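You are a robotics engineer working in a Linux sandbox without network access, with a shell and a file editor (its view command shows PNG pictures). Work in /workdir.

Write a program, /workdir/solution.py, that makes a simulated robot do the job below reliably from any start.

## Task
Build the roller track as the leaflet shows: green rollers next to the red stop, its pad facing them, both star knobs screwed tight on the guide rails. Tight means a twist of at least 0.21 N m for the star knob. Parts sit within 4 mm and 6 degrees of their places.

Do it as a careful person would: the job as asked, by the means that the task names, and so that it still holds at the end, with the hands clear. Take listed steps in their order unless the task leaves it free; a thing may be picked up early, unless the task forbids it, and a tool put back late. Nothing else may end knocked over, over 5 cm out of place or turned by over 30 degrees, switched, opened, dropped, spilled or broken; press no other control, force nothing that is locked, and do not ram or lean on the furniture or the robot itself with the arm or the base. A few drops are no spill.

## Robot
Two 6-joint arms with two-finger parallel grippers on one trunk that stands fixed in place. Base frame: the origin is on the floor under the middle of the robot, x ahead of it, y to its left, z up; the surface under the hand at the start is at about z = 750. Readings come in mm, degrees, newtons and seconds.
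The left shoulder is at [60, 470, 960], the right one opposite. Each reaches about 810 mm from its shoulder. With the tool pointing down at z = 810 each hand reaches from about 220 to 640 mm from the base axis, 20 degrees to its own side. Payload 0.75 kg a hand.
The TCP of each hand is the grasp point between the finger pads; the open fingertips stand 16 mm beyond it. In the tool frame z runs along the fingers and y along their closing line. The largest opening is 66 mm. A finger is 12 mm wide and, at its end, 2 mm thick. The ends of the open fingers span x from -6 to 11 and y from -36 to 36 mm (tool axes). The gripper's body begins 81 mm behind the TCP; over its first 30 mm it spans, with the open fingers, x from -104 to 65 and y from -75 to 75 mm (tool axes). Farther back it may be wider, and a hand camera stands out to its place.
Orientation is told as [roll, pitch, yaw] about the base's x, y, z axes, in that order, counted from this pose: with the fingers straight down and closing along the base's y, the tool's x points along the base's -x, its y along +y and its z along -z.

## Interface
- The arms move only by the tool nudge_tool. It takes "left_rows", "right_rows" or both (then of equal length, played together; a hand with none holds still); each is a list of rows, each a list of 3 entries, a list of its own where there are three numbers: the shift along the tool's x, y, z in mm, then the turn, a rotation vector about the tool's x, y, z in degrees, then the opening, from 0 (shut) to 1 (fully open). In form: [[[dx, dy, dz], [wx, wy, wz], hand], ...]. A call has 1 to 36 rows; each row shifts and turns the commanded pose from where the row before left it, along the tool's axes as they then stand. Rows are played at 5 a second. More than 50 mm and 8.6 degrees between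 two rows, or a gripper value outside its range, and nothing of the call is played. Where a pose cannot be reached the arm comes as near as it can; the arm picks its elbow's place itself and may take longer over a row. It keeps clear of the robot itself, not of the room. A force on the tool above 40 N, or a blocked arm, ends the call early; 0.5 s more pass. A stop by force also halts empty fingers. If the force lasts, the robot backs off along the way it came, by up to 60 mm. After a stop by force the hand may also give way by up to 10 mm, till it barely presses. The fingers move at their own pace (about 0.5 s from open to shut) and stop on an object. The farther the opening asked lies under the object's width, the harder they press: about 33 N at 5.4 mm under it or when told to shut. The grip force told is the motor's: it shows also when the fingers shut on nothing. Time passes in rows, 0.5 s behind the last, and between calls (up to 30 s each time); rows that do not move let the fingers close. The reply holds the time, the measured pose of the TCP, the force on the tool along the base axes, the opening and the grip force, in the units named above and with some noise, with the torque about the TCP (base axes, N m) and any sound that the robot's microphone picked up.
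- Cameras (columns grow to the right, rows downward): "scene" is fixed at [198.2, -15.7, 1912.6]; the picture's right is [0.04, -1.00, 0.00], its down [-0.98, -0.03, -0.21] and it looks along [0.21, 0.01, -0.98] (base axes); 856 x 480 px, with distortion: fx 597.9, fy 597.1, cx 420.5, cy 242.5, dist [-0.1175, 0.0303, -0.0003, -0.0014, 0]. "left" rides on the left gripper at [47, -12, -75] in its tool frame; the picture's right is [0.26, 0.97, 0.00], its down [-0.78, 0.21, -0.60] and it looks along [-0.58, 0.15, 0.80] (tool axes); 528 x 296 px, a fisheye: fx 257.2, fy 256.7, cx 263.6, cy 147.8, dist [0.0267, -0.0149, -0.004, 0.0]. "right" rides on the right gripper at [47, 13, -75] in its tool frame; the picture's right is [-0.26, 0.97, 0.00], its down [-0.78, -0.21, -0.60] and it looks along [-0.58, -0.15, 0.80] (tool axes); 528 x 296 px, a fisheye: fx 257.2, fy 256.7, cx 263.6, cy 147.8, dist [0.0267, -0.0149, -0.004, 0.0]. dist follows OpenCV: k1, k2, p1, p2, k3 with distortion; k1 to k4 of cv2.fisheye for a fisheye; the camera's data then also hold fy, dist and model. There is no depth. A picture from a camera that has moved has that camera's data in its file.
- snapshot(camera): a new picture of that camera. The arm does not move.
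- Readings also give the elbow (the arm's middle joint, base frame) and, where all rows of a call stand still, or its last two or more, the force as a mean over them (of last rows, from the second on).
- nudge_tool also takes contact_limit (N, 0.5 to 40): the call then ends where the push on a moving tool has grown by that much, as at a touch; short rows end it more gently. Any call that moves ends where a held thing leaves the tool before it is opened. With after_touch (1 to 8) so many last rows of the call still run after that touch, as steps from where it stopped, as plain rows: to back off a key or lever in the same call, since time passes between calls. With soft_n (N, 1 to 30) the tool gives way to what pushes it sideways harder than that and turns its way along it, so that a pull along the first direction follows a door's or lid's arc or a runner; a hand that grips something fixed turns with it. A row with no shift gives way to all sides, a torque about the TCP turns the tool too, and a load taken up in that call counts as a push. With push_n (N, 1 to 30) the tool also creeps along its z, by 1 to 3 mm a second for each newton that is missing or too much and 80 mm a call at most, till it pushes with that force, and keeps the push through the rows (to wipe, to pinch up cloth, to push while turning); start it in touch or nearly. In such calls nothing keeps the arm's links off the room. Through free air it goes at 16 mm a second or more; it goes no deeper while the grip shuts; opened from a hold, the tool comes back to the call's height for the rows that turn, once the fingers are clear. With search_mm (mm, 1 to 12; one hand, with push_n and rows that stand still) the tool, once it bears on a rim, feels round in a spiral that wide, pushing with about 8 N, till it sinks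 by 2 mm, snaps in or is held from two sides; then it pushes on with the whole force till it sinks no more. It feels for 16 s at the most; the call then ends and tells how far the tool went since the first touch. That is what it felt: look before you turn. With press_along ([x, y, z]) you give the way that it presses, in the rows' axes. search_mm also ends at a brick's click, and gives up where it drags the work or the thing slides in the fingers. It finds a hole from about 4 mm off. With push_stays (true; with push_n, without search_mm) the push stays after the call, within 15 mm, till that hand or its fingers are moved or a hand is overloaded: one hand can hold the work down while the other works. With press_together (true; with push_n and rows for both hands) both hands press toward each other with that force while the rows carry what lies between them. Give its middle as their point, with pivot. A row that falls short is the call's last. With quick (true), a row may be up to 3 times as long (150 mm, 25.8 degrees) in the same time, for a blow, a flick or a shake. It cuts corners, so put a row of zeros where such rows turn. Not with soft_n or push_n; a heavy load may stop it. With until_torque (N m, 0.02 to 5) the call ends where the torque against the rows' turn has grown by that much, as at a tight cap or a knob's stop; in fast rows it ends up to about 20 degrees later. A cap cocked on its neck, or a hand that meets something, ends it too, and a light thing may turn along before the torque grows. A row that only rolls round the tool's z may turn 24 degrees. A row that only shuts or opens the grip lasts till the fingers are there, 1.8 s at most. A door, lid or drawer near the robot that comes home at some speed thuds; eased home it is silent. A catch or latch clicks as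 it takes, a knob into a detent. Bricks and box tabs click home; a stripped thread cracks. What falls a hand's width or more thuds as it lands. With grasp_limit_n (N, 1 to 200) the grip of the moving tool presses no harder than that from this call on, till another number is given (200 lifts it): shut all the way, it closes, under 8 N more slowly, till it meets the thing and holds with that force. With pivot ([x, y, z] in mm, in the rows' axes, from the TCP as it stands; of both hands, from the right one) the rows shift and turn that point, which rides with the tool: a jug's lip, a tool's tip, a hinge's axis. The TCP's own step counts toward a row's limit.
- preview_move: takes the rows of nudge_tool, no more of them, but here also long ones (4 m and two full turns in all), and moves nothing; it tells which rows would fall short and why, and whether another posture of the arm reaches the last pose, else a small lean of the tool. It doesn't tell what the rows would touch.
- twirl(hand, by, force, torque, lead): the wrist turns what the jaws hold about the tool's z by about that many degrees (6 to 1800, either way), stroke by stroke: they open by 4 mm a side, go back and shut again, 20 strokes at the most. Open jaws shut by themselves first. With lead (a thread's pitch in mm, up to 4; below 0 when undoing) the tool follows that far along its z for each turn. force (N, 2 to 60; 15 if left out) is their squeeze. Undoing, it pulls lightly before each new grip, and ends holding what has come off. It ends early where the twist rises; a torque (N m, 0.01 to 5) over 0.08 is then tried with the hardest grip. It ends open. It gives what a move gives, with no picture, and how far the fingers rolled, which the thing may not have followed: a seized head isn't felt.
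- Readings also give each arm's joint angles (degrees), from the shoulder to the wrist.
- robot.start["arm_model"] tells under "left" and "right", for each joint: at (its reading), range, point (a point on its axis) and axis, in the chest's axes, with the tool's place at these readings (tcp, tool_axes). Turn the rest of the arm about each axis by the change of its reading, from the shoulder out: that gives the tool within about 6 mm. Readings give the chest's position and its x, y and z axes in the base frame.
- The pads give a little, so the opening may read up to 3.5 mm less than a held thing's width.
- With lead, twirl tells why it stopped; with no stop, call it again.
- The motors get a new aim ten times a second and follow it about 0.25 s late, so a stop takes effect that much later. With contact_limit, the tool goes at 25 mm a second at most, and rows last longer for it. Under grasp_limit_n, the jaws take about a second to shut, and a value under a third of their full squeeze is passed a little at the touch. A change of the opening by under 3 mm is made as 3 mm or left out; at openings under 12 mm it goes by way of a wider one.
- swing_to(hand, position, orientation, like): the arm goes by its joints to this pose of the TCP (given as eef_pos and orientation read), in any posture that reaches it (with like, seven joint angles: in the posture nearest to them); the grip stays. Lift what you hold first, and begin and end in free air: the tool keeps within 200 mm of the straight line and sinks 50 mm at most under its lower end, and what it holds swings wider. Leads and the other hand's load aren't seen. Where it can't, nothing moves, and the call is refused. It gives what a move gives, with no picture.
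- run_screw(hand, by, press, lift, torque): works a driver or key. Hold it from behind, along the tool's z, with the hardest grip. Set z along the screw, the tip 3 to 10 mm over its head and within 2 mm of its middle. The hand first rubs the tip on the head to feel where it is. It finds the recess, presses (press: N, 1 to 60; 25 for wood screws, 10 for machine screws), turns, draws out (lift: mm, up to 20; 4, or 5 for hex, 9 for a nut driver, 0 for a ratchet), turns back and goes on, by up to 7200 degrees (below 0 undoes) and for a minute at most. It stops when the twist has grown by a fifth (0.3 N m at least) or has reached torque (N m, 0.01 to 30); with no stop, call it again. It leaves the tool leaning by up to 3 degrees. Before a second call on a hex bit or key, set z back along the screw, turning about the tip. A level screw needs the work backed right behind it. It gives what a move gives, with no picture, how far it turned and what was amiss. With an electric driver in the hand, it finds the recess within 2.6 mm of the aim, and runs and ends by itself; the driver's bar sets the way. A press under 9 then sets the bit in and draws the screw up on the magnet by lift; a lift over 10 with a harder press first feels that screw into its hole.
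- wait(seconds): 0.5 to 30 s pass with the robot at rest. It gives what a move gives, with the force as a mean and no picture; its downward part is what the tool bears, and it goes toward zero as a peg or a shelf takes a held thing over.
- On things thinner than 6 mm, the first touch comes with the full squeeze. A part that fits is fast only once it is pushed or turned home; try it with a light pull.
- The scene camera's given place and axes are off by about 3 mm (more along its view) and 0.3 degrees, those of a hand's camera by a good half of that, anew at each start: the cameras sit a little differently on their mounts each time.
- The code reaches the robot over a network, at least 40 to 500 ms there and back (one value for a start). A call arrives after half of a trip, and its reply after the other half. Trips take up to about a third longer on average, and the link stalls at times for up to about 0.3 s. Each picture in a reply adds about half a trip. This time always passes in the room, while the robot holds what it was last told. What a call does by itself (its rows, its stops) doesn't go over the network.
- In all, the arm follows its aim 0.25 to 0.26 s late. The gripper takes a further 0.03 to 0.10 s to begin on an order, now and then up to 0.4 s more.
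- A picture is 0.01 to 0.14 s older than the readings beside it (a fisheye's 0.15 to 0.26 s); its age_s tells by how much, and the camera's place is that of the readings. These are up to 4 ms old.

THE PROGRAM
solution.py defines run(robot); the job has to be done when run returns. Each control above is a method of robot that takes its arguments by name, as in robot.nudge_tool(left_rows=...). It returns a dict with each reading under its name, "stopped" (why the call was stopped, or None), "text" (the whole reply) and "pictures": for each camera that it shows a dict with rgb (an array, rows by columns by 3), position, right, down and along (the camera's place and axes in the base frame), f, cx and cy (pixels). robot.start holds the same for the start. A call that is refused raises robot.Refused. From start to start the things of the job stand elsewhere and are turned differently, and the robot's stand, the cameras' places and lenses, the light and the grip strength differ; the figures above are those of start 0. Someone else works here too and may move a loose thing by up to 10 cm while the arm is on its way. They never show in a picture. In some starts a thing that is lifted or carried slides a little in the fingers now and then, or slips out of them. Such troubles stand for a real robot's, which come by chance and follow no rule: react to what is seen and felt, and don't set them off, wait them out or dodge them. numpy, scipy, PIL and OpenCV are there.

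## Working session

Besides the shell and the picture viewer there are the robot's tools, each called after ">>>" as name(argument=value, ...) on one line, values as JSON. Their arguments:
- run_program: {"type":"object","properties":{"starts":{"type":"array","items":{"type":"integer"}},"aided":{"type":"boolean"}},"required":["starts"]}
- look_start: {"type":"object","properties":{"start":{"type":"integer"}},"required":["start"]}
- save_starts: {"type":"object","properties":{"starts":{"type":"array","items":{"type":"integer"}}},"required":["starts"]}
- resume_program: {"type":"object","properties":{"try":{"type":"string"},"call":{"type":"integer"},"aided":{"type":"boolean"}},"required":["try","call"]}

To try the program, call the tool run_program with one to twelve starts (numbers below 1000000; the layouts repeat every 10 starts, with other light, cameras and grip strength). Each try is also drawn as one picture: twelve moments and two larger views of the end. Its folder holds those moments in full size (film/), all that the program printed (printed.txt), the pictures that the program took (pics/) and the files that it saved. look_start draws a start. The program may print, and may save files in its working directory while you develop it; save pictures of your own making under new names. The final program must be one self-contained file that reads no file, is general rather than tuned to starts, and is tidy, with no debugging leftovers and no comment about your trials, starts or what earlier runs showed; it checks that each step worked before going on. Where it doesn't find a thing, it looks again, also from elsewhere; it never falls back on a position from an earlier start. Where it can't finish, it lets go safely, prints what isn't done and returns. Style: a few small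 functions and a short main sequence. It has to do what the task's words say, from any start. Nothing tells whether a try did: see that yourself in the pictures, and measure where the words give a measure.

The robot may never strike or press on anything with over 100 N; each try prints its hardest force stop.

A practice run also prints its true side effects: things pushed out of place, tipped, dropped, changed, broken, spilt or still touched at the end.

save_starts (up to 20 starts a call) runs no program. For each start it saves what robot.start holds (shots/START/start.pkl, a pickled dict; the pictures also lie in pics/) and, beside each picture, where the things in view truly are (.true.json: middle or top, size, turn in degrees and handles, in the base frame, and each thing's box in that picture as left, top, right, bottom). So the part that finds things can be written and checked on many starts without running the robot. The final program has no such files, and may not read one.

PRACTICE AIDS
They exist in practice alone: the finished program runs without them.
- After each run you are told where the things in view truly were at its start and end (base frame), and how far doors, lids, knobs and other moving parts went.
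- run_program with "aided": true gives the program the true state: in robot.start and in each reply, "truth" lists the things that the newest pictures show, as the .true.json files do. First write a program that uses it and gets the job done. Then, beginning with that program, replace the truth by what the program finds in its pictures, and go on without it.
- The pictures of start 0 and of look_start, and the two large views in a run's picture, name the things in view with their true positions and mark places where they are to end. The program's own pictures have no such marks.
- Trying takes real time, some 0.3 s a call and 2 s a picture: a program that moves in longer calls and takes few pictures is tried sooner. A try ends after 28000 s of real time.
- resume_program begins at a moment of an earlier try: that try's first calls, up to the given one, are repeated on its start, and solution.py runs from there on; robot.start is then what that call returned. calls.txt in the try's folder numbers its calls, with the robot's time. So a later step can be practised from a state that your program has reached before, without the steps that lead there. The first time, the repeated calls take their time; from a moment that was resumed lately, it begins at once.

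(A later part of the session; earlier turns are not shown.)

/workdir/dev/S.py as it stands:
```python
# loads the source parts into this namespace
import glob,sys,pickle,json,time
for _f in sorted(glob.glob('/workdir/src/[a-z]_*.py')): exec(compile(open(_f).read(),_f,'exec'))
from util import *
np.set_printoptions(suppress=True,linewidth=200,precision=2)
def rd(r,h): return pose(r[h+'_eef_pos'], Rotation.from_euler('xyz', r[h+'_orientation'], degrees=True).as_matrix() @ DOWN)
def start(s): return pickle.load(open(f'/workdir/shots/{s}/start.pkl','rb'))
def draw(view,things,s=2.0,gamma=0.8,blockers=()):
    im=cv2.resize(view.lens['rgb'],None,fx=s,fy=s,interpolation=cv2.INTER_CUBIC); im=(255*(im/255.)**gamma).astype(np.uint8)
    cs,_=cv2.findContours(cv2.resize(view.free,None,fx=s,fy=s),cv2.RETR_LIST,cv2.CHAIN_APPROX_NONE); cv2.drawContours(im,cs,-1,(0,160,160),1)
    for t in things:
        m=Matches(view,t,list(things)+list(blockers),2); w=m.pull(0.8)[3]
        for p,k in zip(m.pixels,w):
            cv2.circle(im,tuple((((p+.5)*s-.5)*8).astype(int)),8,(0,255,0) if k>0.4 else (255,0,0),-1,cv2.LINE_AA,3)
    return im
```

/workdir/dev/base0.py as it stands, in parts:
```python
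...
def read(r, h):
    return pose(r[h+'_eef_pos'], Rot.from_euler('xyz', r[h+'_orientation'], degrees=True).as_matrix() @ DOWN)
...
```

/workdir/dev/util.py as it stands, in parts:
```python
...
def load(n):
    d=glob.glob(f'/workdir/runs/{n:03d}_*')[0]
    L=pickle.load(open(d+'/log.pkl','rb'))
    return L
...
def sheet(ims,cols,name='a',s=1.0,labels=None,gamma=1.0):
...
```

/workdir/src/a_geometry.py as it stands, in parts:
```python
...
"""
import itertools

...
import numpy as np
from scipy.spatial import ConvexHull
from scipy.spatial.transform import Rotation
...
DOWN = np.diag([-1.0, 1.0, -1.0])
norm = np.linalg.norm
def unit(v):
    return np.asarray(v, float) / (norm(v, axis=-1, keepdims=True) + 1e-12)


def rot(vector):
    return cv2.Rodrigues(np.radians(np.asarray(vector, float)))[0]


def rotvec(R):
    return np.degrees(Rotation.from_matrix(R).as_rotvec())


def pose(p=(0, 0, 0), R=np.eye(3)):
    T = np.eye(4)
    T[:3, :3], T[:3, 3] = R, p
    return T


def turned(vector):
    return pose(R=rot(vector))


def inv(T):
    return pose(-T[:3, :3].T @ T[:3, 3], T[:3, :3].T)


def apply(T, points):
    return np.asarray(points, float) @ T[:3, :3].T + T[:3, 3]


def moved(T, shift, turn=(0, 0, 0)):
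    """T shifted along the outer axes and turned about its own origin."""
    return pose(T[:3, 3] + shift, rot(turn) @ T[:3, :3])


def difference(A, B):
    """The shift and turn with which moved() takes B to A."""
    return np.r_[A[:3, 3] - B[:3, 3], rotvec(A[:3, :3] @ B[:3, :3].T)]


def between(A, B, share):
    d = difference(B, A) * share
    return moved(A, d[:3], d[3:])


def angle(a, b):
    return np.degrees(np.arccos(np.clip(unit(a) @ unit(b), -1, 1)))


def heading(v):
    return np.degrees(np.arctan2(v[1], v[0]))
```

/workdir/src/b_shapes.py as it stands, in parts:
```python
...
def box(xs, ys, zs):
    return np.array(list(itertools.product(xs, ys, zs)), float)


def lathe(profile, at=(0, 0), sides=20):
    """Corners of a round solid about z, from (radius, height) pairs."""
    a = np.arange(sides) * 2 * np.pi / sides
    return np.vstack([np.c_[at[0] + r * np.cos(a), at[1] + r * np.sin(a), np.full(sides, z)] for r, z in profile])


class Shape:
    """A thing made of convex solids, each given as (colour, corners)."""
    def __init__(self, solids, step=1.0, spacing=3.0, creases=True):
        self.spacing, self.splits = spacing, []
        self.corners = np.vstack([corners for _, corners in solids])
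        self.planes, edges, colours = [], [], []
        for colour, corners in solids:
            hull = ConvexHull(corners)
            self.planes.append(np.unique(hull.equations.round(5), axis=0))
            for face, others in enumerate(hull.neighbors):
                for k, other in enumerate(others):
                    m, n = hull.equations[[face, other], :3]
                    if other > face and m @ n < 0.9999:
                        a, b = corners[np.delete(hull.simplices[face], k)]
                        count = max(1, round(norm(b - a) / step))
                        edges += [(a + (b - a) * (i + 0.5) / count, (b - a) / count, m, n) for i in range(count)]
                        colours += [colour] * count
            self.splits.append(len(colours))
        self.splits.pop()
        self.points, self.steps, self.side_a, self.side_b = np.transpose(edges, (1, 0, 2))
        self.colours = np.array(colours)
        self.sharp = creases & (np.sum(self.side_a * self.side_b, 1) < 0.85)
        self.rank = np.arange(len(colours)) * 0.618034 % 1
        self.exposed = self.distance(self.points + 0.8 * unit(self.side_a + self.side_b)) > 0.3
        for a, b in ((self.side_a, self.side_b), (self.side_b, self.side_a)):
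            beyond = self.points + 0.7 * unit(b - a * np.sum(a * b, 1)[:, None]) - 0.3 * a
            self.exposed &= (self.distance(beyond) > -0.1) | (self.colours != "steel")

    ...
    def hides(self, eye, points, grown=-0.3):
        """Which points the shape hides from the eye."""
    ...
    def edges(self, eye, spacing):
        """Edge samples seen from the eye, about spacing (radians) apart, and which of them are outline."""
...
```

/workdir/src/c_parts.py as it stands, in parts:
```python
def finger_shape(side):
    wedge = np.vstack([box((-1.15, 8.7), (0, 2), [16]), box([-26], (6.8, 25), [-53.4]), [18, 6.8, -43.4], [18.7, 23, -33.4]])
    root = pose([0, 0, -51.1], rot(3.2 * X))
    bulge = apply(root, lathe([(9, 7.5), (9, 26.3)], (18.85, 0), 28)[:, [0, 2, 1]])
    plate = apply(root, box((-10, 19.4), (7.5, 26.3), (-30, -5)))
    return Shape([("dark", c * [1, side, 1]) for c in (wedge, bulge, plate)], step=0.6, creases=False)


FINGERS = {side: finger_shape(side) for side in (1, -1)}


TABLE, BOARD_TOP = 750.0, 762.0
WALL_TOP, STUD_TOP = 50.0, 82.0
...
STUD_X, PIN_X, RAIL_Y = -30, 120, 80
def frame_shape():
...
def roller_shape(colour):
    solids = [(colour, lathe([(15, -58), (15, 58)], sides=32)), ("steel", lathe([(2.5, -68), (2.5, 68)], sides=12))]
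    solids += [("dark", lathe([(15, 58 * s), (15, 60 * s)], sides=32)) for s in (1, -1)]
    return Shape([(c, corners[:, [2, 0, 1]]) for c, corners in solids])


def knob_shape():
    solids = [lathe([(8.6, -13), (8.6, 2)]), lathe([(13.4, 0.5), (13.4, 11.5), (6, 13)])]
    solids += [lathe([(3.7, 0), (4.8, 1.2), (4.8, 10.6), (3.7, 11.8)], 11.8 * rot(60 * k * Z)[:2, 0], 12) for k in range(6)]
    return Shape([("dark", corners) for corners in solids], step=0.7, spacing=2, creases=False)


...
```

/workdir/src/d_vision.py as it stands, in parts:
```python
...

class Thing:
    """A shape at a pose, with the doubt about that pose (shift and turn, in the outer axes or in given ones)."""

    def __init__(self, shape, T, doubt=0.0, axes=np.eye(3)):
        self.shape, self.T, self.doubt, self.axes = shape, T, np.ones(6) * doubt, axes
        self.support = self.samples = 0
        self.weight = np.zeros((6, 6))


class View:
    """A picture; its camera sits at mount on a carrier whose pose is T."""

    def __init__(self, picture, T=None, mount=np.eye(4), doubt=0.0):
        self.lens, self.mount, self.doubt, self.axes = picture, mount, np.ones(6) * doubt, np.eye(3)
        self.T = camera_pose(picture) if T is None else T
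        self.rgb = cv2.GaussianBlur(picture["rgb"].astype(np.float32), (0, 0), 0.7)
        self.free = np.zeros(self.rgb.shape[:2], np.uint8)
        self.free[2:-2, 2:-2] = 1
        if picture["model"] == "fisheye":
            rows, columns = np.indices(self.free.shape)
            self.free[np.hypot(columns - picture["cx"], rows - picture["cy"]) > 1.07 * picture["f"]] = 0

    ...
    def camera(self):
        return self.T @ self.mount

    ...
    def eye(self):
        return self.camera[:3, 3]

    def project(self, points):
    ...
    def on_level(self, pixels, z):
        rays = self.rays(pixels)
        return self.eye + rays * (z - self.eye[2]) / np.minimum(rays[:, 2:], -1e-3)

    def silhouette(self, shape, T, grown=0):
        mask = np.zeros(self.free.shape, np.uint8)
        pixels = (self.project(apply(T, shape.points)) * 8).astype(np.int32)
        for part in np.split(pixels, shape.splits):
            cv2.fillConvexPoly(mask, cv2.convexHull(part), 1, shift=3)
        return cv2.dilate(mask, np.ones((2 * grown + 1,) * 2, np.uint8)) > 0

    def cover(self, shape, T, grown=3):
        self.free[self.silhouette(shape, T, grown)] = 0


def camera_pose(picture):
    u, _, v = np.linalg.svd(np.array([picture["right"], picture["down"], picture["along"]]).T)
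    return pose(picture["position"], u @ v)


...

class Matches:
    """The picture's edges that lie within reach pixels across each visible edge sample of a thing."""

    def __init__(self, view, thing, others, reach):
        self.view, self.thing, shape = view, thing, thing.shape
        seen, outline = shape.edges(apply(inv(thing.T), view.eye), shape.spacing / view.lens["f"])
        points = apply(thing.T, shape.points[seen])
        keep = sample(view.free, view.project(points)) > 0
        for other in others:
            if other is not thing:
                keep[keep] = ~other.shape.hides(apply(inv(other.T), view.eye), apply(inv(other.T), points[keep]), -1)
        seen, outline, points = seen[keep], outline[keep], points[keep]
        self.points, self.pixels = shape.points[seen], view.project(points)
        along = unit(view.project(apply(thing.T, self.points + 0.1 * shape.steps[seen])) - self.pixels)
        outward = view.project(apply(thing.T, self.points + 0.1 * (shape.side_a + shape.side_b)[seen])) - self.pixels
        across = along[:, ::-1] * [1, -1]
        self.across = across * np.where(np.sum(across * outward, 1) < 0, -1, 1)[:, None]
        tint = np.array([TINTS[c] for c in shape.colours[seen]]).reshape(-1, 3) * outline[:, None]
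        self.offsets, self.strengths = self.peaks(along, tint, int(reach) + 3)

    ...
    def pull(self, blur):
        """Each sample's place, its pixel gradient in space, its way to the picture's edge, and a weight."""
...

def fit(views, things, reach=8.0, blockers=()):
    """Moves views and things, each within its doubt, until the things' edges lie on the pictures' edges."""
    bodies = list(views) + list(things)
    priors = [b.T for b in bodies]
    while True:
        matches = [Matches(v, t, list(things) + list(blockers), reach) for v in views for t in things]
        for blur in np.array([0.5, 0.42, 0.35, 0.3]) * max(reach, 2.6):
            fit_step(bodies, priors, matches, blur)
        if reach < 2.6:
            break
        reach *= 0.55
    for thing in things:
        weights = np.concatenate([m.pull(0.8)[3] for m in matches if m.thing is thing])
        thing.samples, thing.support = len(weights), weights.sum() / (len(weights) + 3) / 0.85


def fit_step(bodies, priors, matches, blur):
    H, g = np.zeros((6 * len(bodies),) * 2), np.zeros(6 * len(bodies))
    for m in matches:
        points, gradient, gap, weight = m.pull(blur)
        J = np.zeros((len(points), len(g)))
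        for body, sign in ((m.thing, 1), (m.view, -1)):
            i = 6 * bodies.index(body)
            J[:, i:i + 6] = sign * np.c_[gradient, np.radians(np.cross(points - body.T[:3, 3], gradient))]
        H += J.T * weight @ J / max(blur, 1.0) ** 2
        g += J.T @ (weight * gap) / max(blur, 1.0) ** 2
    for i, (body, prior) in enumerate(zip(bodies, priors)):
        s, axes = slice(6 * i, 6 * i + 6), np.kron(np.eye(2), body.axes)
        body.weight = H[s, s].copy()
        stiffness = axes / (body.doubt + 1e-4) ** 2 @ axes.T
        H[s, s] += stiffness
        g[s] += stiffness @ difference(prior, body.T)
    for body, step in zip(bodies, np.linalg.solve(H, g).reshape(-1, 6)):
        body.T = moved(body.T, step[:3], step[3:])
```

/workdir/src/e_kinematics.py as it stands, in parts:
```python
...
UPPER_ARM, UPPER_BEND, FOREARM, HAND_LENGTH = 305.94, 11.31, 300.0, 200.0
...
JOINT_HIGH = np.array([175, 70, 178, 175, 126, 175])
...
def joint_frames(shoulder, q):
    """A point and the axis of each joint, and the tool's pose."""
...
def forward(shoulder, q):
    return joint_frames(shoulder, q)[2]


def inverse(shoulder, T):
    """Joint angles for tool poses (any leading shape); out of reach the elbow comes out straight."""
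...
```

```bash
cd /workdir/src; python3 - <<'E'
import re
a=open('a_geometry.py').read()
a+='''def doubt(shift, turn, axes=np.eye(3)):
    """The covariance of a pose, from its spread along and about the given axes."""
    spread = np.kron(np.eye(2), axes) * (np.r_[shift * np.ones(3), turn * np.ones(3)] + 1e-3)
    return spread @ spread.T


'''
open('a_geometry.py','w').write(a)
d=open('d_vision.py').read()
d=d[:d.index('class Thing')]+'''class Thing:
    """A shape at a pose, with the doubt about that pose and how well the last pictures bore it out."""

    def __init__(self, kind, T, unsure=doubt(0, 0)):
        self.kind, self.shape, self.T, self.doubt = kind, SHAPES[kind], T, unsure
        self.support = self.samples = 0


'''+d[d.index('class View'):]
d=d.replace('''T=None, mount=np.eye(4), doubt=0.0):
        self.lens, self.mount, self.doubt, self.axes = picture, mount, np.ones(6) * doubt, np.eye(3)
        self.T = camera_pose(picture) if T is None else T
''','''T, mount=np.eye(4), unsure=doubt(0, 0)):
        self.lens, self.T, self.mount, self.doubt = picture, T, mount, unsure
''')
d=d.replace('''        pixels = (self.project(apply(T, shape.points)) * 8).astype(np.int32)
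        for part in np.split(pixels, shape.splits):
            cv2.fillConvexPoly(mask, cv2.convexHull(part), 1, shift=3)
''','''        for points in np.split(apply(T, shape.points), shape.splits):
            points = points[unit(points - self.eye) @ self.camera[:3, 2] > 0.3]
            if len(points):
                cv2.fillConvexPoly(mask, cv2.convexHull((self.project(points) * 8).astype(np.int32)), 1, shift=3)
''')
d=d.replace("            if other is not thing:\n","            if other is not thing and keep.any() and may_hide(view.eye, other, thing):\n")
d=d.replace('''class Matches:''','''def may_hide(eye, front, back):
    a, b = front.T[:3, 3] - eye, back.T[:3, 3] - eye
    return np.radians(angle(a, b)) < front.shape.radius / norm(a) + back.shape.radius / norm(b)


class Matches:''')
d=d[:d.index('def fit(')]+'''def fit(views, things, reach=8.0, blockers=()):
    """Moves views and things, each within its doubt, until the things' edges lie on the pictures' edges."""
    bodies = list(views) + list(things)
    priors = [b.T for b in bodies]
    while True:
        matches = [Matches(v, t, list(things) + list(blockers), reach) for v in views for t in things]
        for blur in np.array([0.5, 0.42, 0.35, 0.3]) * max(reach, 2.6):
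            covariance = fit_step(bodies, priors, [m for m in matches if len(m.points)], blur)
        if reach < 2.6:
            break
        reach *= 0.55
    for i, body in enumerate(bodies):
        body.doubt = covariance[6 * i:6 * i + 6, 6 * i:6 * i + 6]
    for thing in things:
        weights = np.concatenate([m.pull(0.8)[3] for m in matches if m.thing is thing])
        thing.samples, thing.support = len(weights), weights.sum() / (len(weights) + 3) / 0.85


def fit_step(bodies, priors, matches, blur):
    H = block_diag(*[np.linalg.inv(b.doubt) for b in bodies])
    g = H @ np.concatenate([difference(prior, b.T) for b, prior in zip(bodies, priors)])
    for m in matches:
        points, gradient, gap, weight = m.pull(blur)
        J = np.zeros((len(points), len(g)))
        for body, sign in ((m.thing, 1), (m.view, -1)):
            i = 6 * bodies.index(body)
            J[:, i:i + 6] = sign * np.c_[gradient, np.radians(np.cross(points - body.T[:3, 3], gradient))]
        H += J.T * weight @ J / max(blur, 2.0) ** 2
        g += J.T @ (weight * gap) / max(blur, 2.0) ** 2
    covariance = np.linalg.inv(H)
    for body, step in zip(bodies, (covariance @ g).reshape(-1, 6)):
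        body.T = moved(body.T, step[:3], step[3:])
    return covariance


'''
open('d_vision.py','w').write(d)
a=open('a_geometry.py').read().replace("from scipy.spatial import ConvexHull","from scipy.linalg import block_diag\nfrom scipy.spatial import ConvexHull"); open('a_geometry.py','w').write(a)
b=open('b_shapes.py').read()
b=b.replace("        self.planes, edges, colours = [], [], []\n","        self.solids, self.radius = solids, norm(self.corners, axis=1).max()\n        self.planes, edges, colours = [], [], []\n")
b=b[:b.index('FINGERS =')]; open('b_shapes.py','w').write(b)
c=open('c_parts.py').read()
c=c[:c.index('BOARD = ')]+'''HAND_BODY = [((-26, 26), (-75, 75), (-112, -81)), ((-104, -26), (-25, 25), (-135, -81)),
             ((26, 65), (-24, 24), (-100, -72)), ((-34, 34), (-40, 40), (-240, -112))]
SHAPES = {
    "board": Shape([("wood", box((-180, 180), (-450, 450), (-12, 0)))], step=2, spacing=5),
    "frame": frame_shape(), "steel": roller_shape("steel"), "green": roller_shape("green"), "knob": knob_shape(),
    "stop": Shape([("red", box((-68, 68), (-6, 6), (-30, 30))), ("dark", box((-49.5, 49.5), (5, 13.7), (2, 26)))]),
    "rail": Shape([("yellow", box((-140, 140), (-15, 15), (-10, 10)))]
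                  + [("dark", lathe([(3.5, -10.05), (3.5, 10.05)], (x, 0))) for x in (-PIN_X, STUD_X, PIN_X)]),
    "finger+": finger_shape(1), "finger-": finger_shape(-1),
    "hand": Shape([("dark", box(*sides)) for sides in HAND_BODY], step=10),
    "link": Shape([("dark", lathe([(48, -50), (48, 340)], sides=8))], step=20),
}


'''
open('c_parts.py','w').write(c)
E
cat > f_arm.py <<'E'
# ---------------------------------------------------------------- arms

WIDE_OPEN = 66.0
SAFE_HEIGHT = 875.0
# How far an arm may be off: joint zeros, then shift and turn of its base, of its tool, and of the tool at one spot.
ARM_DOUBT = block_diag(np.diag([1.2, 1.2, 1.2, 2.5, 2.5, 2.5]) ** 2, doubt(7, 0.4), doubt(1, 0.3), doubt(0.6, 0.15))
SOFTNESS = np.array([0.3, 0.35, 0.28, 1.5, 0.55, 2.0])  # degrees per N m


class Snag(Exception):
    """A step did not go as it should."""


def lag(q, way):
    """How far the command must lead joints that last moved that way (-1 to 1), for their friction and sag."""
    stretch = UPPER_ARM * np.sin(np.radians(q[1] + UPPER_BEND)) + FOREARM * np.sin(np.radians(q[1] + q[2])) - 250
    return way * np.array([0.1, 0.52 + 0.001 * stretch, 0.38, 0.17, 0.16, 0.15]) - [0, 0.0025 * stretch, 0, 0, 0, 0]


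def error_poses(errors):
    base, tool, spot = (pose(e[:3], rot(e[3:])) for e in errors[6:].reshape(3, 6))
    return base, tool @ spot


class Arm:
    """One arm. Its poses are true ones: what its camera sees teaches it how far its readings are off."""

    def __init__(self, robot, hand):
        self.robot, self.hand, self.other = robot, hand, None
        self.side = 1 if hand == "left" else -1
        self.shoulder = np.array([60, 470 * self.side, 960.0])
        self.errors, self.doubt = np.zeros(len(ARM_DOUBT)), ARM_DOUBT.copy()
        self.grip, self.load = WIDE_OPEN, None
        self.note(robot.start)
        self.aim = self.q
        self.mount = self.camera_mount(robot.start["pictures"][hand])

    def note(self, reply):
        R = Rotation.from_euler("xyz", reply[self.hand + "_orientation"], degrees=True).as_matrix() @ DOWN
        self.q = inverse(self.shoulder, pose(reply[self.hand + "_eef_pos"], R))
        self.opening = reply[self.hand + "_opening"]

    def fingers(self, T=np.eye(4)):
        return [Thing(kind, T @ pose(s * self.opening / 2 * Y)) for kind, s in (("finger+", 1), ("finger-", -1))]

    def camera_mount(self, picture):
        """The camera's pose on the tool, from where it sees the fingers."""
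        told = inv(forward(self.shoulder, self.q)) @ camera_pose(picture)
        view = View(picture, told, unsure=doubt(2, 0.05))
        fit([view], self.fingers(), 24)
        return view.T

    def tool_at(self, q, errors):
        base, tool = error_poses(errors)
        return base @ forward(self.shoulder, q + errors[:6]) @ tool

    @property
    def T(self):
        return self.tool_at(self.q, self.errors)

    def joints(self, T):
        base, tool = error_poses(self.errors)
        return inverse(self.shoulder, inv(base) @ T @ inv(tool)) - self.errors[:6]

    def slopes(self, q):
        """How the tool's pose changes with each of the arm's errors."""
        T = self.tool_at(q, self.errors)
        return np.transpose([difference(self.tool_at(q, self.errors + d), T) * 100 for d in np.eye(len(self.errors)) / 100])

    def learn(self, view):
        """Takes over the tool pose to which a view from this hand was fitted."""
        J = self.slopes(self.q)
        expected = J @ self.doubt @ J.T
        gain = self.doubt @ J.T @ np.linalg.inv(expected)
        self.doubt -= gain @ (expected - view.doubt) @ gain.T
        for _ in range(2):
            self.errors = self.errors + gain @ difference(view.T, self.T)

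    def outline(self):
        """The things that this arm is made of, for telling what it hides."""
        points = joint_frames(self.shoulder, self.q + self.errors[:6])[0]
        links = [pose(a, rot(heading(b - a) * Z) @ rot(angle(b - a, Z) * Y)) for a, b in (points[1:3], points[2:4])]
        return self.fingers(self.T) + [Thing("hand", self.T)] + [Thing("link", T) for T in links]

    def rows(self, joints, force=(0, 0, 0)):
        """Rows that lead through these joint readings, ending with a force on whatever stops the tool there."""
        way = np.clip((self.aim - self.q - lag(self.q, 0)) / (lag(self.q, 1) - lag(self.q, 0)), -1, 1)
        aims = [self.aim]
        for before, q in zip([self.q, *joints], joints):
            way = np.clip(way + (q - before) / 0.05, -1, 1)
            self.lead = lag(q, way)
            aims.append(q + self.lead)
        points, axes, T = joint_frames(self.shoulder, joints[-1])
        give = SOFTNESS * np.sum(axes * np.cross(T[:3, 3] - points, force), 1) / 1000
        aims += [aims[-1] + give * share for share in (0.5, 1) if give.any()]
        self.aim = aims[-1]
        poses = [forward(self.shoulder, q) for q in aims]
        steps = [inv(A) @ B for A, B in zip(poses, poses[1:])]
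        return [[S[:3, 3].tolist(), rotvec(S[:3, :3]).tolist(), self.grip / WIDE_OPEN] for S in steps] + self.still()

    def still(self, count=1):
        return [[[0, 0, 0], [0, 0, 0], self.grip / WIDE_OPEN]] * count

    def call(self, control, **arguments):
        reply = getattr(self.robot, control)(**arguments)
        self.note(reply)
        self.other.note(reply)
        return reply

    def play(self, rows, **options):
        for first in range(0, len(rows), 36):
            reply = self.call("nudge_tool", **{self.hand + "_rows": rows[first:first + 36]}, **options)
            trouble = reply["stopped"] or next((key for key in reply if "out of reach" in key), None)
            if trouble:
                self.aim = self.q
                raise Snag(trouble)

    def follow(self, joints, pace, force=None):
        """Goes through the joint readings at pace mm a row; with a force it expects to end in touch."""
        joints = np.array([self.q, *joints])
        poses = [forward(self.shoulder, q) for q in joints]
        steps = [difference(B, A) for A, B in zip(poses, poses[1:])]
        time = np.cumsum([0] + [max(norm(d[:3]) / pace, norm(d[3:]) / 7, 1e-6) for d in steps])
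        ticks = np.linspace(0, time[-1], int(time[-1]) + 2)[1:]
        joints = np.transpose([np.interp(ticks, time, column) for column in joints.T])
        self.play(self.rows(joints, np.zeros(3) if force is None else force))
        if force is None:
            self.aim = self.q + self.lead

    def line(self, T, pace=10, force=None):
        here = self.T
        self.follow([self.joints(between(here, T, share)) for share in np.linspace(0.2, 1, 5)], pace, force)

    def settle(self, T, within=0.8, tries=4):
        """Goes straight to a pose and corrects what the soft joints leave over."""
        for _ in range(tries):
            self.line(T)
            if norm(difference(T, self.T) * [1, 1, 0.5, 0.3, 0.3, 1]) < within:
                break

    def lifted(self, T):
        """A pose raised until the hand and its load clear all on the table, and drawn in if that is too far to reach."""
        points = [SHAPES["hand"].corners, box((-6, 11), (-36, 36), [16])]
        points += [apply(self.load.T, self.load.shape.corners)] if self.load else []
        T = moved(T, max(0, SAFE_HEIGHT - apply(T, np.vstack(points))[:, 2].min()) * Z)
        while self.joints(T)[2] < STRAIGHT_ELBOW:
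            T = moved(T, 2 * unit((self.shoulder - apply(T, -HAND_LENGTH * Z)) * [1, 1, 0]))
        return T

    def travel(self, T):
        """Goes up, across and down to a pose; the wrist crosses in a straight line."""
        ends = [self.lifted(self.T), self.lifted(T)]
        qa, qb = (self.joints(E) for E in ends)
        wa, wb = (apply(forward(self.shoulder, q), -HAND_LENGTH * Z) for q in (qa, qb))
        poses = [between(self.T, ends[0], share) for share in (0.25, 0.5, 0.75)]
        for share in np.linspace(0, 1, 25):
            q = qa + share * (qb - qa)
            upper = inverse(self.shoulder, pose(wa + share * (wb - wa) + HAND_LENGTH * Z))[:3]
            q[4] = np.clip(q[4] + q[1:3].sum() - upper[1:].sum(), min(qa[4], qb[4]), JOINT_HIGH[4] - 3)
            poses.append(self.lifted(self.tool_at(np.r_[upper, q[3:]], self.errors)))
        poses += [between(ends[1], T, share) for share in (0.25, 0.5, 0.75, 1)]
        self.follow(self.joints(np.array(poses)), 36)
        self.errors[-6:] = self.doubt[-6:] = self.doubt[:, -6:] = 0
        self.doubt[-6:, -6:] = ARM_DOUBT[-6:, -6:]

    def set_grip(self, opening):
        self.grip = float(min(opening, WIDE_OPEN))
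        self.play(self.still())


E
sed -i 's/^JOINT_HIGH = .*/&\nSTRAIGHT_ELBOW = 30.0/' e_kinematics.py
cat > g_search.py <<'E'
# ---------------------------------------------------------------- finding things

def spins(step, end=360):
    return [rot(a * Z) for a in range(0, end, step)]


def colour_mask(view, colour, board=None):
    """How much each pixel (0 to 1) has a part's colour; greys are told from the board's wood and the table round it."""
    r, g, b = np.moveaxis(np.log(view.rgb + 8), 2, 0)
    warmth = r - b
    if board:
        inside = view.silhouette(board.shape, board.T)
        around = view.silhouette(board.shape, board.T, 12) & ~inside
        wood = np.median(np.r_[warmth[inside & (view.free > 0) & (warmth > 0.15)], 0.4])
        table = np.median(np.r_[warmth[around & (view.free > 0) & (warmth < wood - 0.5)], wood - 0.8])
        warmth = warmth - (wood + table) / 2
    grey = np.minimum(0.27 - abs(warmth - 0.02), 0.2 - abs(g - (r + b) / 2))
    measure = {"wood": warmth - 0.1, "blue": -warmth - 0.4, "green": g - np.maximum(r, b) - 0.15, "red": r - g - 0.55,
               "yellow": np.minimum(g - b - 0.55, 0.3 - abs(r - g)), "steel": grey,
               "dark": np.minimum(grey, np.percentile(b, 70) - b - 0.3)}[colour]
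    return np.where(view.free > 0, np.clip(0.5 + measure / 0.15, 0, 1), 0.35).astype(np.float32)


def best_overlap(view, mask, kind, T, span):
    """Slides a thing's picture by up to span mm over a colour mask: the best share filled, less the share around it."""
    shape = SHAPES[kind]
    patches = [view.project(apply(T, corners)) for colour, corners in shape.solids if colour == shape.solids[0][0]]
    scale = view.lens["f"] / norm(T[:3, 3] - view.eye)
    rim, span = int(7 * scale) + 1, int(span * scale) + 1
    corner = np.vstack(patches).min(0).astype(int) - rim
    size = np.vstack(patches).max(0).astype(int) + rim + 2 - corner
    inside = np.zeros(size[::-1], np.float32)
    for patch in patches:
        cv2.fillConvexPoly(inside, cv2.convexHull(((patch - corner) * 8).astype(np.int32)), 1, shift=3)
    around = cv2.dilate(inside, np.ones((2 * rim + 1,) * 2, np.uint8)) - inside
    window = cv2.warpAffine(mask, np.c_[np.eye(2), span - corner], size + 2 * span, borderValue=0.35)
    scores = cv2.matchTemplate(window, inside / inside.sum() - around / around.sum(), cv2.TM_CCORR)
    _, score, _, at = cv2.minMaxLoc(scores)
    return score, pose(view.on_level(view.project(T[:3, 3]) + at - span, T[2, 3])[0], T[:3, :3])


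def best_fit(views, kind, poses, unsure, reach, blockers=()):
    """The one of these poses that the views bear out best once it is fitted."""
    trials = [Thing(kind, T, unsure) for T in poses]
    for trial in trials:
        fit([copy.copy(view) for view in views], [trial], reach, blockers)
    return max(trials, key=lambda trial: trial.support)


def find_large(view, kind, near, turns, board=None):
    """The board or the frame, standing level somewhere near a point."""
    mask = colour_mask(view, SHAPES[kind].solids[0][0], board)
    rough = sorted((best_overlap(view, mask, kind, pose(near, R), 160) for R in turns), key=lambda found: -found[0])
    poses = [best_overlap(view, mask, kind, T, 30)[1] @ pose(R=R) for _, T in rough[:3] for R in spins(180 if board else 360)]
    return best_fit([view], kind, poses, doubt((20, 20, 0), (0, 0, 5)), 14)


E
sed -i 's/^import itertools/import copy\nimport itertools/' a_geometry.py
cd ../dev; cat >> S.py <<'E'
class Fake:
    def __init__(s,st): s.start=st
def truth(s):
    d={}
    for f in sorted(glob.glob(f'/workdir/shots/{s%10}/pics/*.true.json'))+sorted(glob.glob(f'/workdir/shots/{s%10+10}/pics/*.true.json')):
        j=json.load(open(f)); j=j if isinstance(j,list) else j.get('things',j)
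        for t in j: d.setdefault((t['name'],round(t['centre'][0]/8),round(t['centre'][1]/8)),t)
    return list(d.values())
E
cat > t.py <<'E'
from S import *
for s in range(20):
    st=start(s); t0=time.time(); arms=[Arm(Fake(st),h) for h in('left','right')]
    p=st['pictures']['scene']; v=View(p,camera_pose(p),unsure=doubt(3,.3))
    for a in arms:
        for t in a.outline(): v.cover(t.shape,t.T,5)
    b=find_large(v,'board',[495,0,762],[rot(a*Z) for a in range(-15,16,5)])
    f=find_large(v,'frame',b.T[:3,3],spins(6,180),b)
    g=best_fit([v],'frame',[f.T@turned(180*Z)],doubt((20,20,0),(0,0,5)),6)
    T={t['name']:t for t in truth(s)}; tb,tf=T['roller track board'],T['blue track frame']
    print(s,b.T[:2,3]-tb['centre'][:2],'%.1f %.2f'%(heading(b.T[:,0]),b.support),f.T[:2,3]-tf['centre'][:2],'%.1f %.2f %.2f'%(heading(f.T[:,0])-tf['yaw'],f.support,g.support),'%.1fs'%(time.time()-t0),st['chest position'])
E
export OMP_NUM_THREADS=1 OPENBLAS_NUM_THREADS=1; python3 t.py
```

```text
Traceback (most recent call last):
  File "<stdin>", line 82, in <module>
ValueError: substring not found
Traceback (most recent call last):
  File "/workdir/dev/t.py", line 3, in <module>
    st=start(s); t0=time.time(); arms=[Arm(Fake(st),h) for h in('left','right')]
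                                       ~~~^^^^^^^^^^^^
  File "/workdir/src/f_arm.py", line 36, in __init__
    self.mount = self.camera_mount(robot.start["pictures"][hand])
                 ~~~~~~~~~~~~~~~~~^^^^^^^^^^^^^^^^^^^^^^^^^^^^^^^
  File "/workdir/src/f_arm.py", line 50, in camera_mount
    fit([view], self.fingers(), 24)
                ~~~~~~~~~~~~^^
  File "/workdir/src/f_arm.py", line 44, in fingers
    return [Thing(kind, T @ pose(s * self.opening / 2 * Y)) for kind, s in (("finger+", 1), ("finger-", -1))]
            ~~~~~^^^^^^^^^^^^^^^^^^^^^^^^^^^^^^^^^^^^^^^^^^
  File "/workdir/src/d_vision.py", line 12, in __init__
    self.kind, self.shape, self.T, self.doubt = kind, SHAPES[kind], T, unsure
                                                      ~~~~~~^^^^^^
KeyError: 'finger+'
```

```bash
cd /workdir/src; python3 - <<'E'
b=open('b_shapes.py').read()
b=b.replace("        self.planes, edges, colours = [], [], []\n","        self.solids, self.radius = solids, norm(self.corners, axis=1).max()\n        self.planes, edges, colours = [], [], []\n")
open('b_shapes.py','w').write(b)
c=open('c_parts.py').read().replace("FINGERS = {side: finger_shape(side) for side in (1, -1)}\n\n\n","")
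c=c[:c.index('BOARD = ')]+'''HAND_BODY = [((-26, 26), (-75, 75), (-112, -81)), ((-104, -26), (-25, 25), (-135, -81)),
             ((26, 65), (-24, 24), (-100, -72)), ((-34, 34), (-40, 40), (-240, -112))]
SHAPES = {
    "board": Shape([("wood", box((-180, 180), (-450, 450), (-12, 0)))], step=2, spacing=5),
    "frame": frame_shape(), "steel": roller_shape("steel"), "green": roller_shape("green"), "knob": knob_shape(),
    "stop": Shape([("red", box((-68, 68), (-6, 6), (-30, 30))), ("dark", box((-49.5, 49.5), (5, 13.7), (2, 26)))]),
    "rail": Shape([("yellow", box((-140, 140), (-15, 15), (-10, 10)))]
                  + [("dark", lathe([(3.5, -10.05), (3.5, 10.05)], (x, 0))) for x in (-PIN_X, STUD_X, PIN_X)]),
    "finger+": finger_shape(1), "finger-": finger_shape(-1),
    "hand": Shape([("dark", box(*sides)) for sides in HAND_BODY], step=10),
    "link": Shape([("dark", lathe([(48, -50), (48, 340)], sides=8))], step=20),
}


'''
open('c_parts.py','w').write(c)
E
cd ../dev; export OMP_NUM_THREADS=1 OPENBLAS_NUM_THREADS=1; python3 t.py
```

```text
0 [  4.12 -26.98] 0.0 0.72 [2.38 8.47] 0.1 0.79 0.69 1.4s [-0.0, -0.0, 959.9]
1 [ 3.73 11.13] -0.0 0.94 [ 2.87 12.86] -0.1 0.85 0.77 1.4s [-0.1, -0.1, 959.8]
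2 [6.59 0.32] 0.3 0.91 [-1.71 -2.11] 0.4 0.70 0.69 1.1s [0.1, -0.1, 960.1]
3 [10.85 -0.87] 0.1 0.93 [6.57 1.1 ] 0.1 0.82 0.73 1.3s [0.0, -0.1, 960.1]
4 [3.17 4.18] 0.0 0.97 [1.63 5.99] -0.3 0.84 0.79 1.3s [-0.0, -0.0, 959.9]
5 [4.84 3.04] -0.1 0.94 [ -2.26 -32.25] 0.3 0.55 0.54 1.2s [-0.0, -0.0, 960.0]
6 [ 3.07 -1.54] 0.0 0.88 [1.11 0.33] -0.0 0.79 0.75 1.2s [0.1, -0.1, 960.0]
7 [   7.93 -135.07] -0.3 0.75 [171.74 -10.48] -5.9 0.27 0.27 1.0s [0.0, 0.0, 960.0]
8 [ 2.86 -1.44] -0.1 0.96 [-1.26 -0.54] -0.1 0.82 0.75 1.1s [0.0, -0.1, 960.1]
9 [  12.76 -137.35] -0.2 0.77 [14.53 52.37] -0.1 0.82 0.80 0.9s [-0.1, -0.1, 960.0]
10 [  1.21 -11.11] -0.1 0.66 [-0.82  0.01] -0.1 0.74 0.71 0.9s [-0.0, -0.1, 960.0]
11 [ 6.59 -0.5 ] 0.0 0.94 [1.28 5.18] -0.2 0.81 0.77 1.0s [0.0, 0.1, 959.9]
12 [3.56 8.03] 0.5 0.90 [ 61.88 -81.95] 0.5 0.53 0.51 1.3s [0.1, -0.1, 960.0]
13 [ 0.81 -2.88] 0.2 0.94 [ 10.07 100.04] 0.0 0.53 0.48 1.4s [-0.1, -0.0, 959.8]
14 [-3.64  1.99] 0.0 0.84 [-10.16  -1.14] -0.3 0.69 0.65 1.2s [0.0, 0.0, 959.8]
15 [ 6.39 -1.79] 0.0 0.95 [  4.58 142.62] 180.0 0.60 0.58 1.4s [0.2, -0.2, 959.9]
16 [ 10.21 -96.8 ] 0.2 0.76 [6.21 0.94] 0.1 0.80 0.71 1.1s [0.0, -0.1, 960.1]
17 [1.81 1.85] 0.1 0.96 [ -4.19 -40.92] 180.2 0.65 0.64 1.2s [-0.3, 0.0, 960.0]
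18 [8.37 1.68] -0.2 0.96 [ 4.9  -2.58] -0.2 0.83 0.74 1.3s [-0.0, 0.2, 960.1]
19 [ 8.78 -0.77] -0.1 0.91 [13.15 51.89] -0.0 0.74 0.74 1.2s [-0.1, 0.0, 959.9]
```

```bash
cd /workdir/dev; export OMP_NUM_THREADS=1 OPENBLAS_NUM_THREADS=1; cat > t2.py <<'E'
from S import *
ims=[]
for s in (0,5,7,9,12,13,16):
    st=start(s); arms=[Arm(Fake(st),h) for h in('left','right')]
    p=st['pictures']['scene']; v=View(p,camera_pose(p),unsure=doubt(3,.3))
    for a in arms:
        for t in a.outline(): v.cover(t.shape,t.T,5)
    T={t['name']:t for t in truth(s)}; b=Thing('board',pose(T['roller track board']['centre']))
    g=lambda *m:(np.dstack(m)*255).astype(np.uint8)
    ims+=[p['rgb'],g(colour_mask(v,'wood'),colour_mask(v,'green',b),colour_mask(v,'blue',b)),g(colour_mask(v,'steel',b),colour_mask(v,'dark',b),colour_mask(v,'yellow',b))]
sheet(ims,3,s=.6)
E
python3 t2.py
```

```text
(no output)
```

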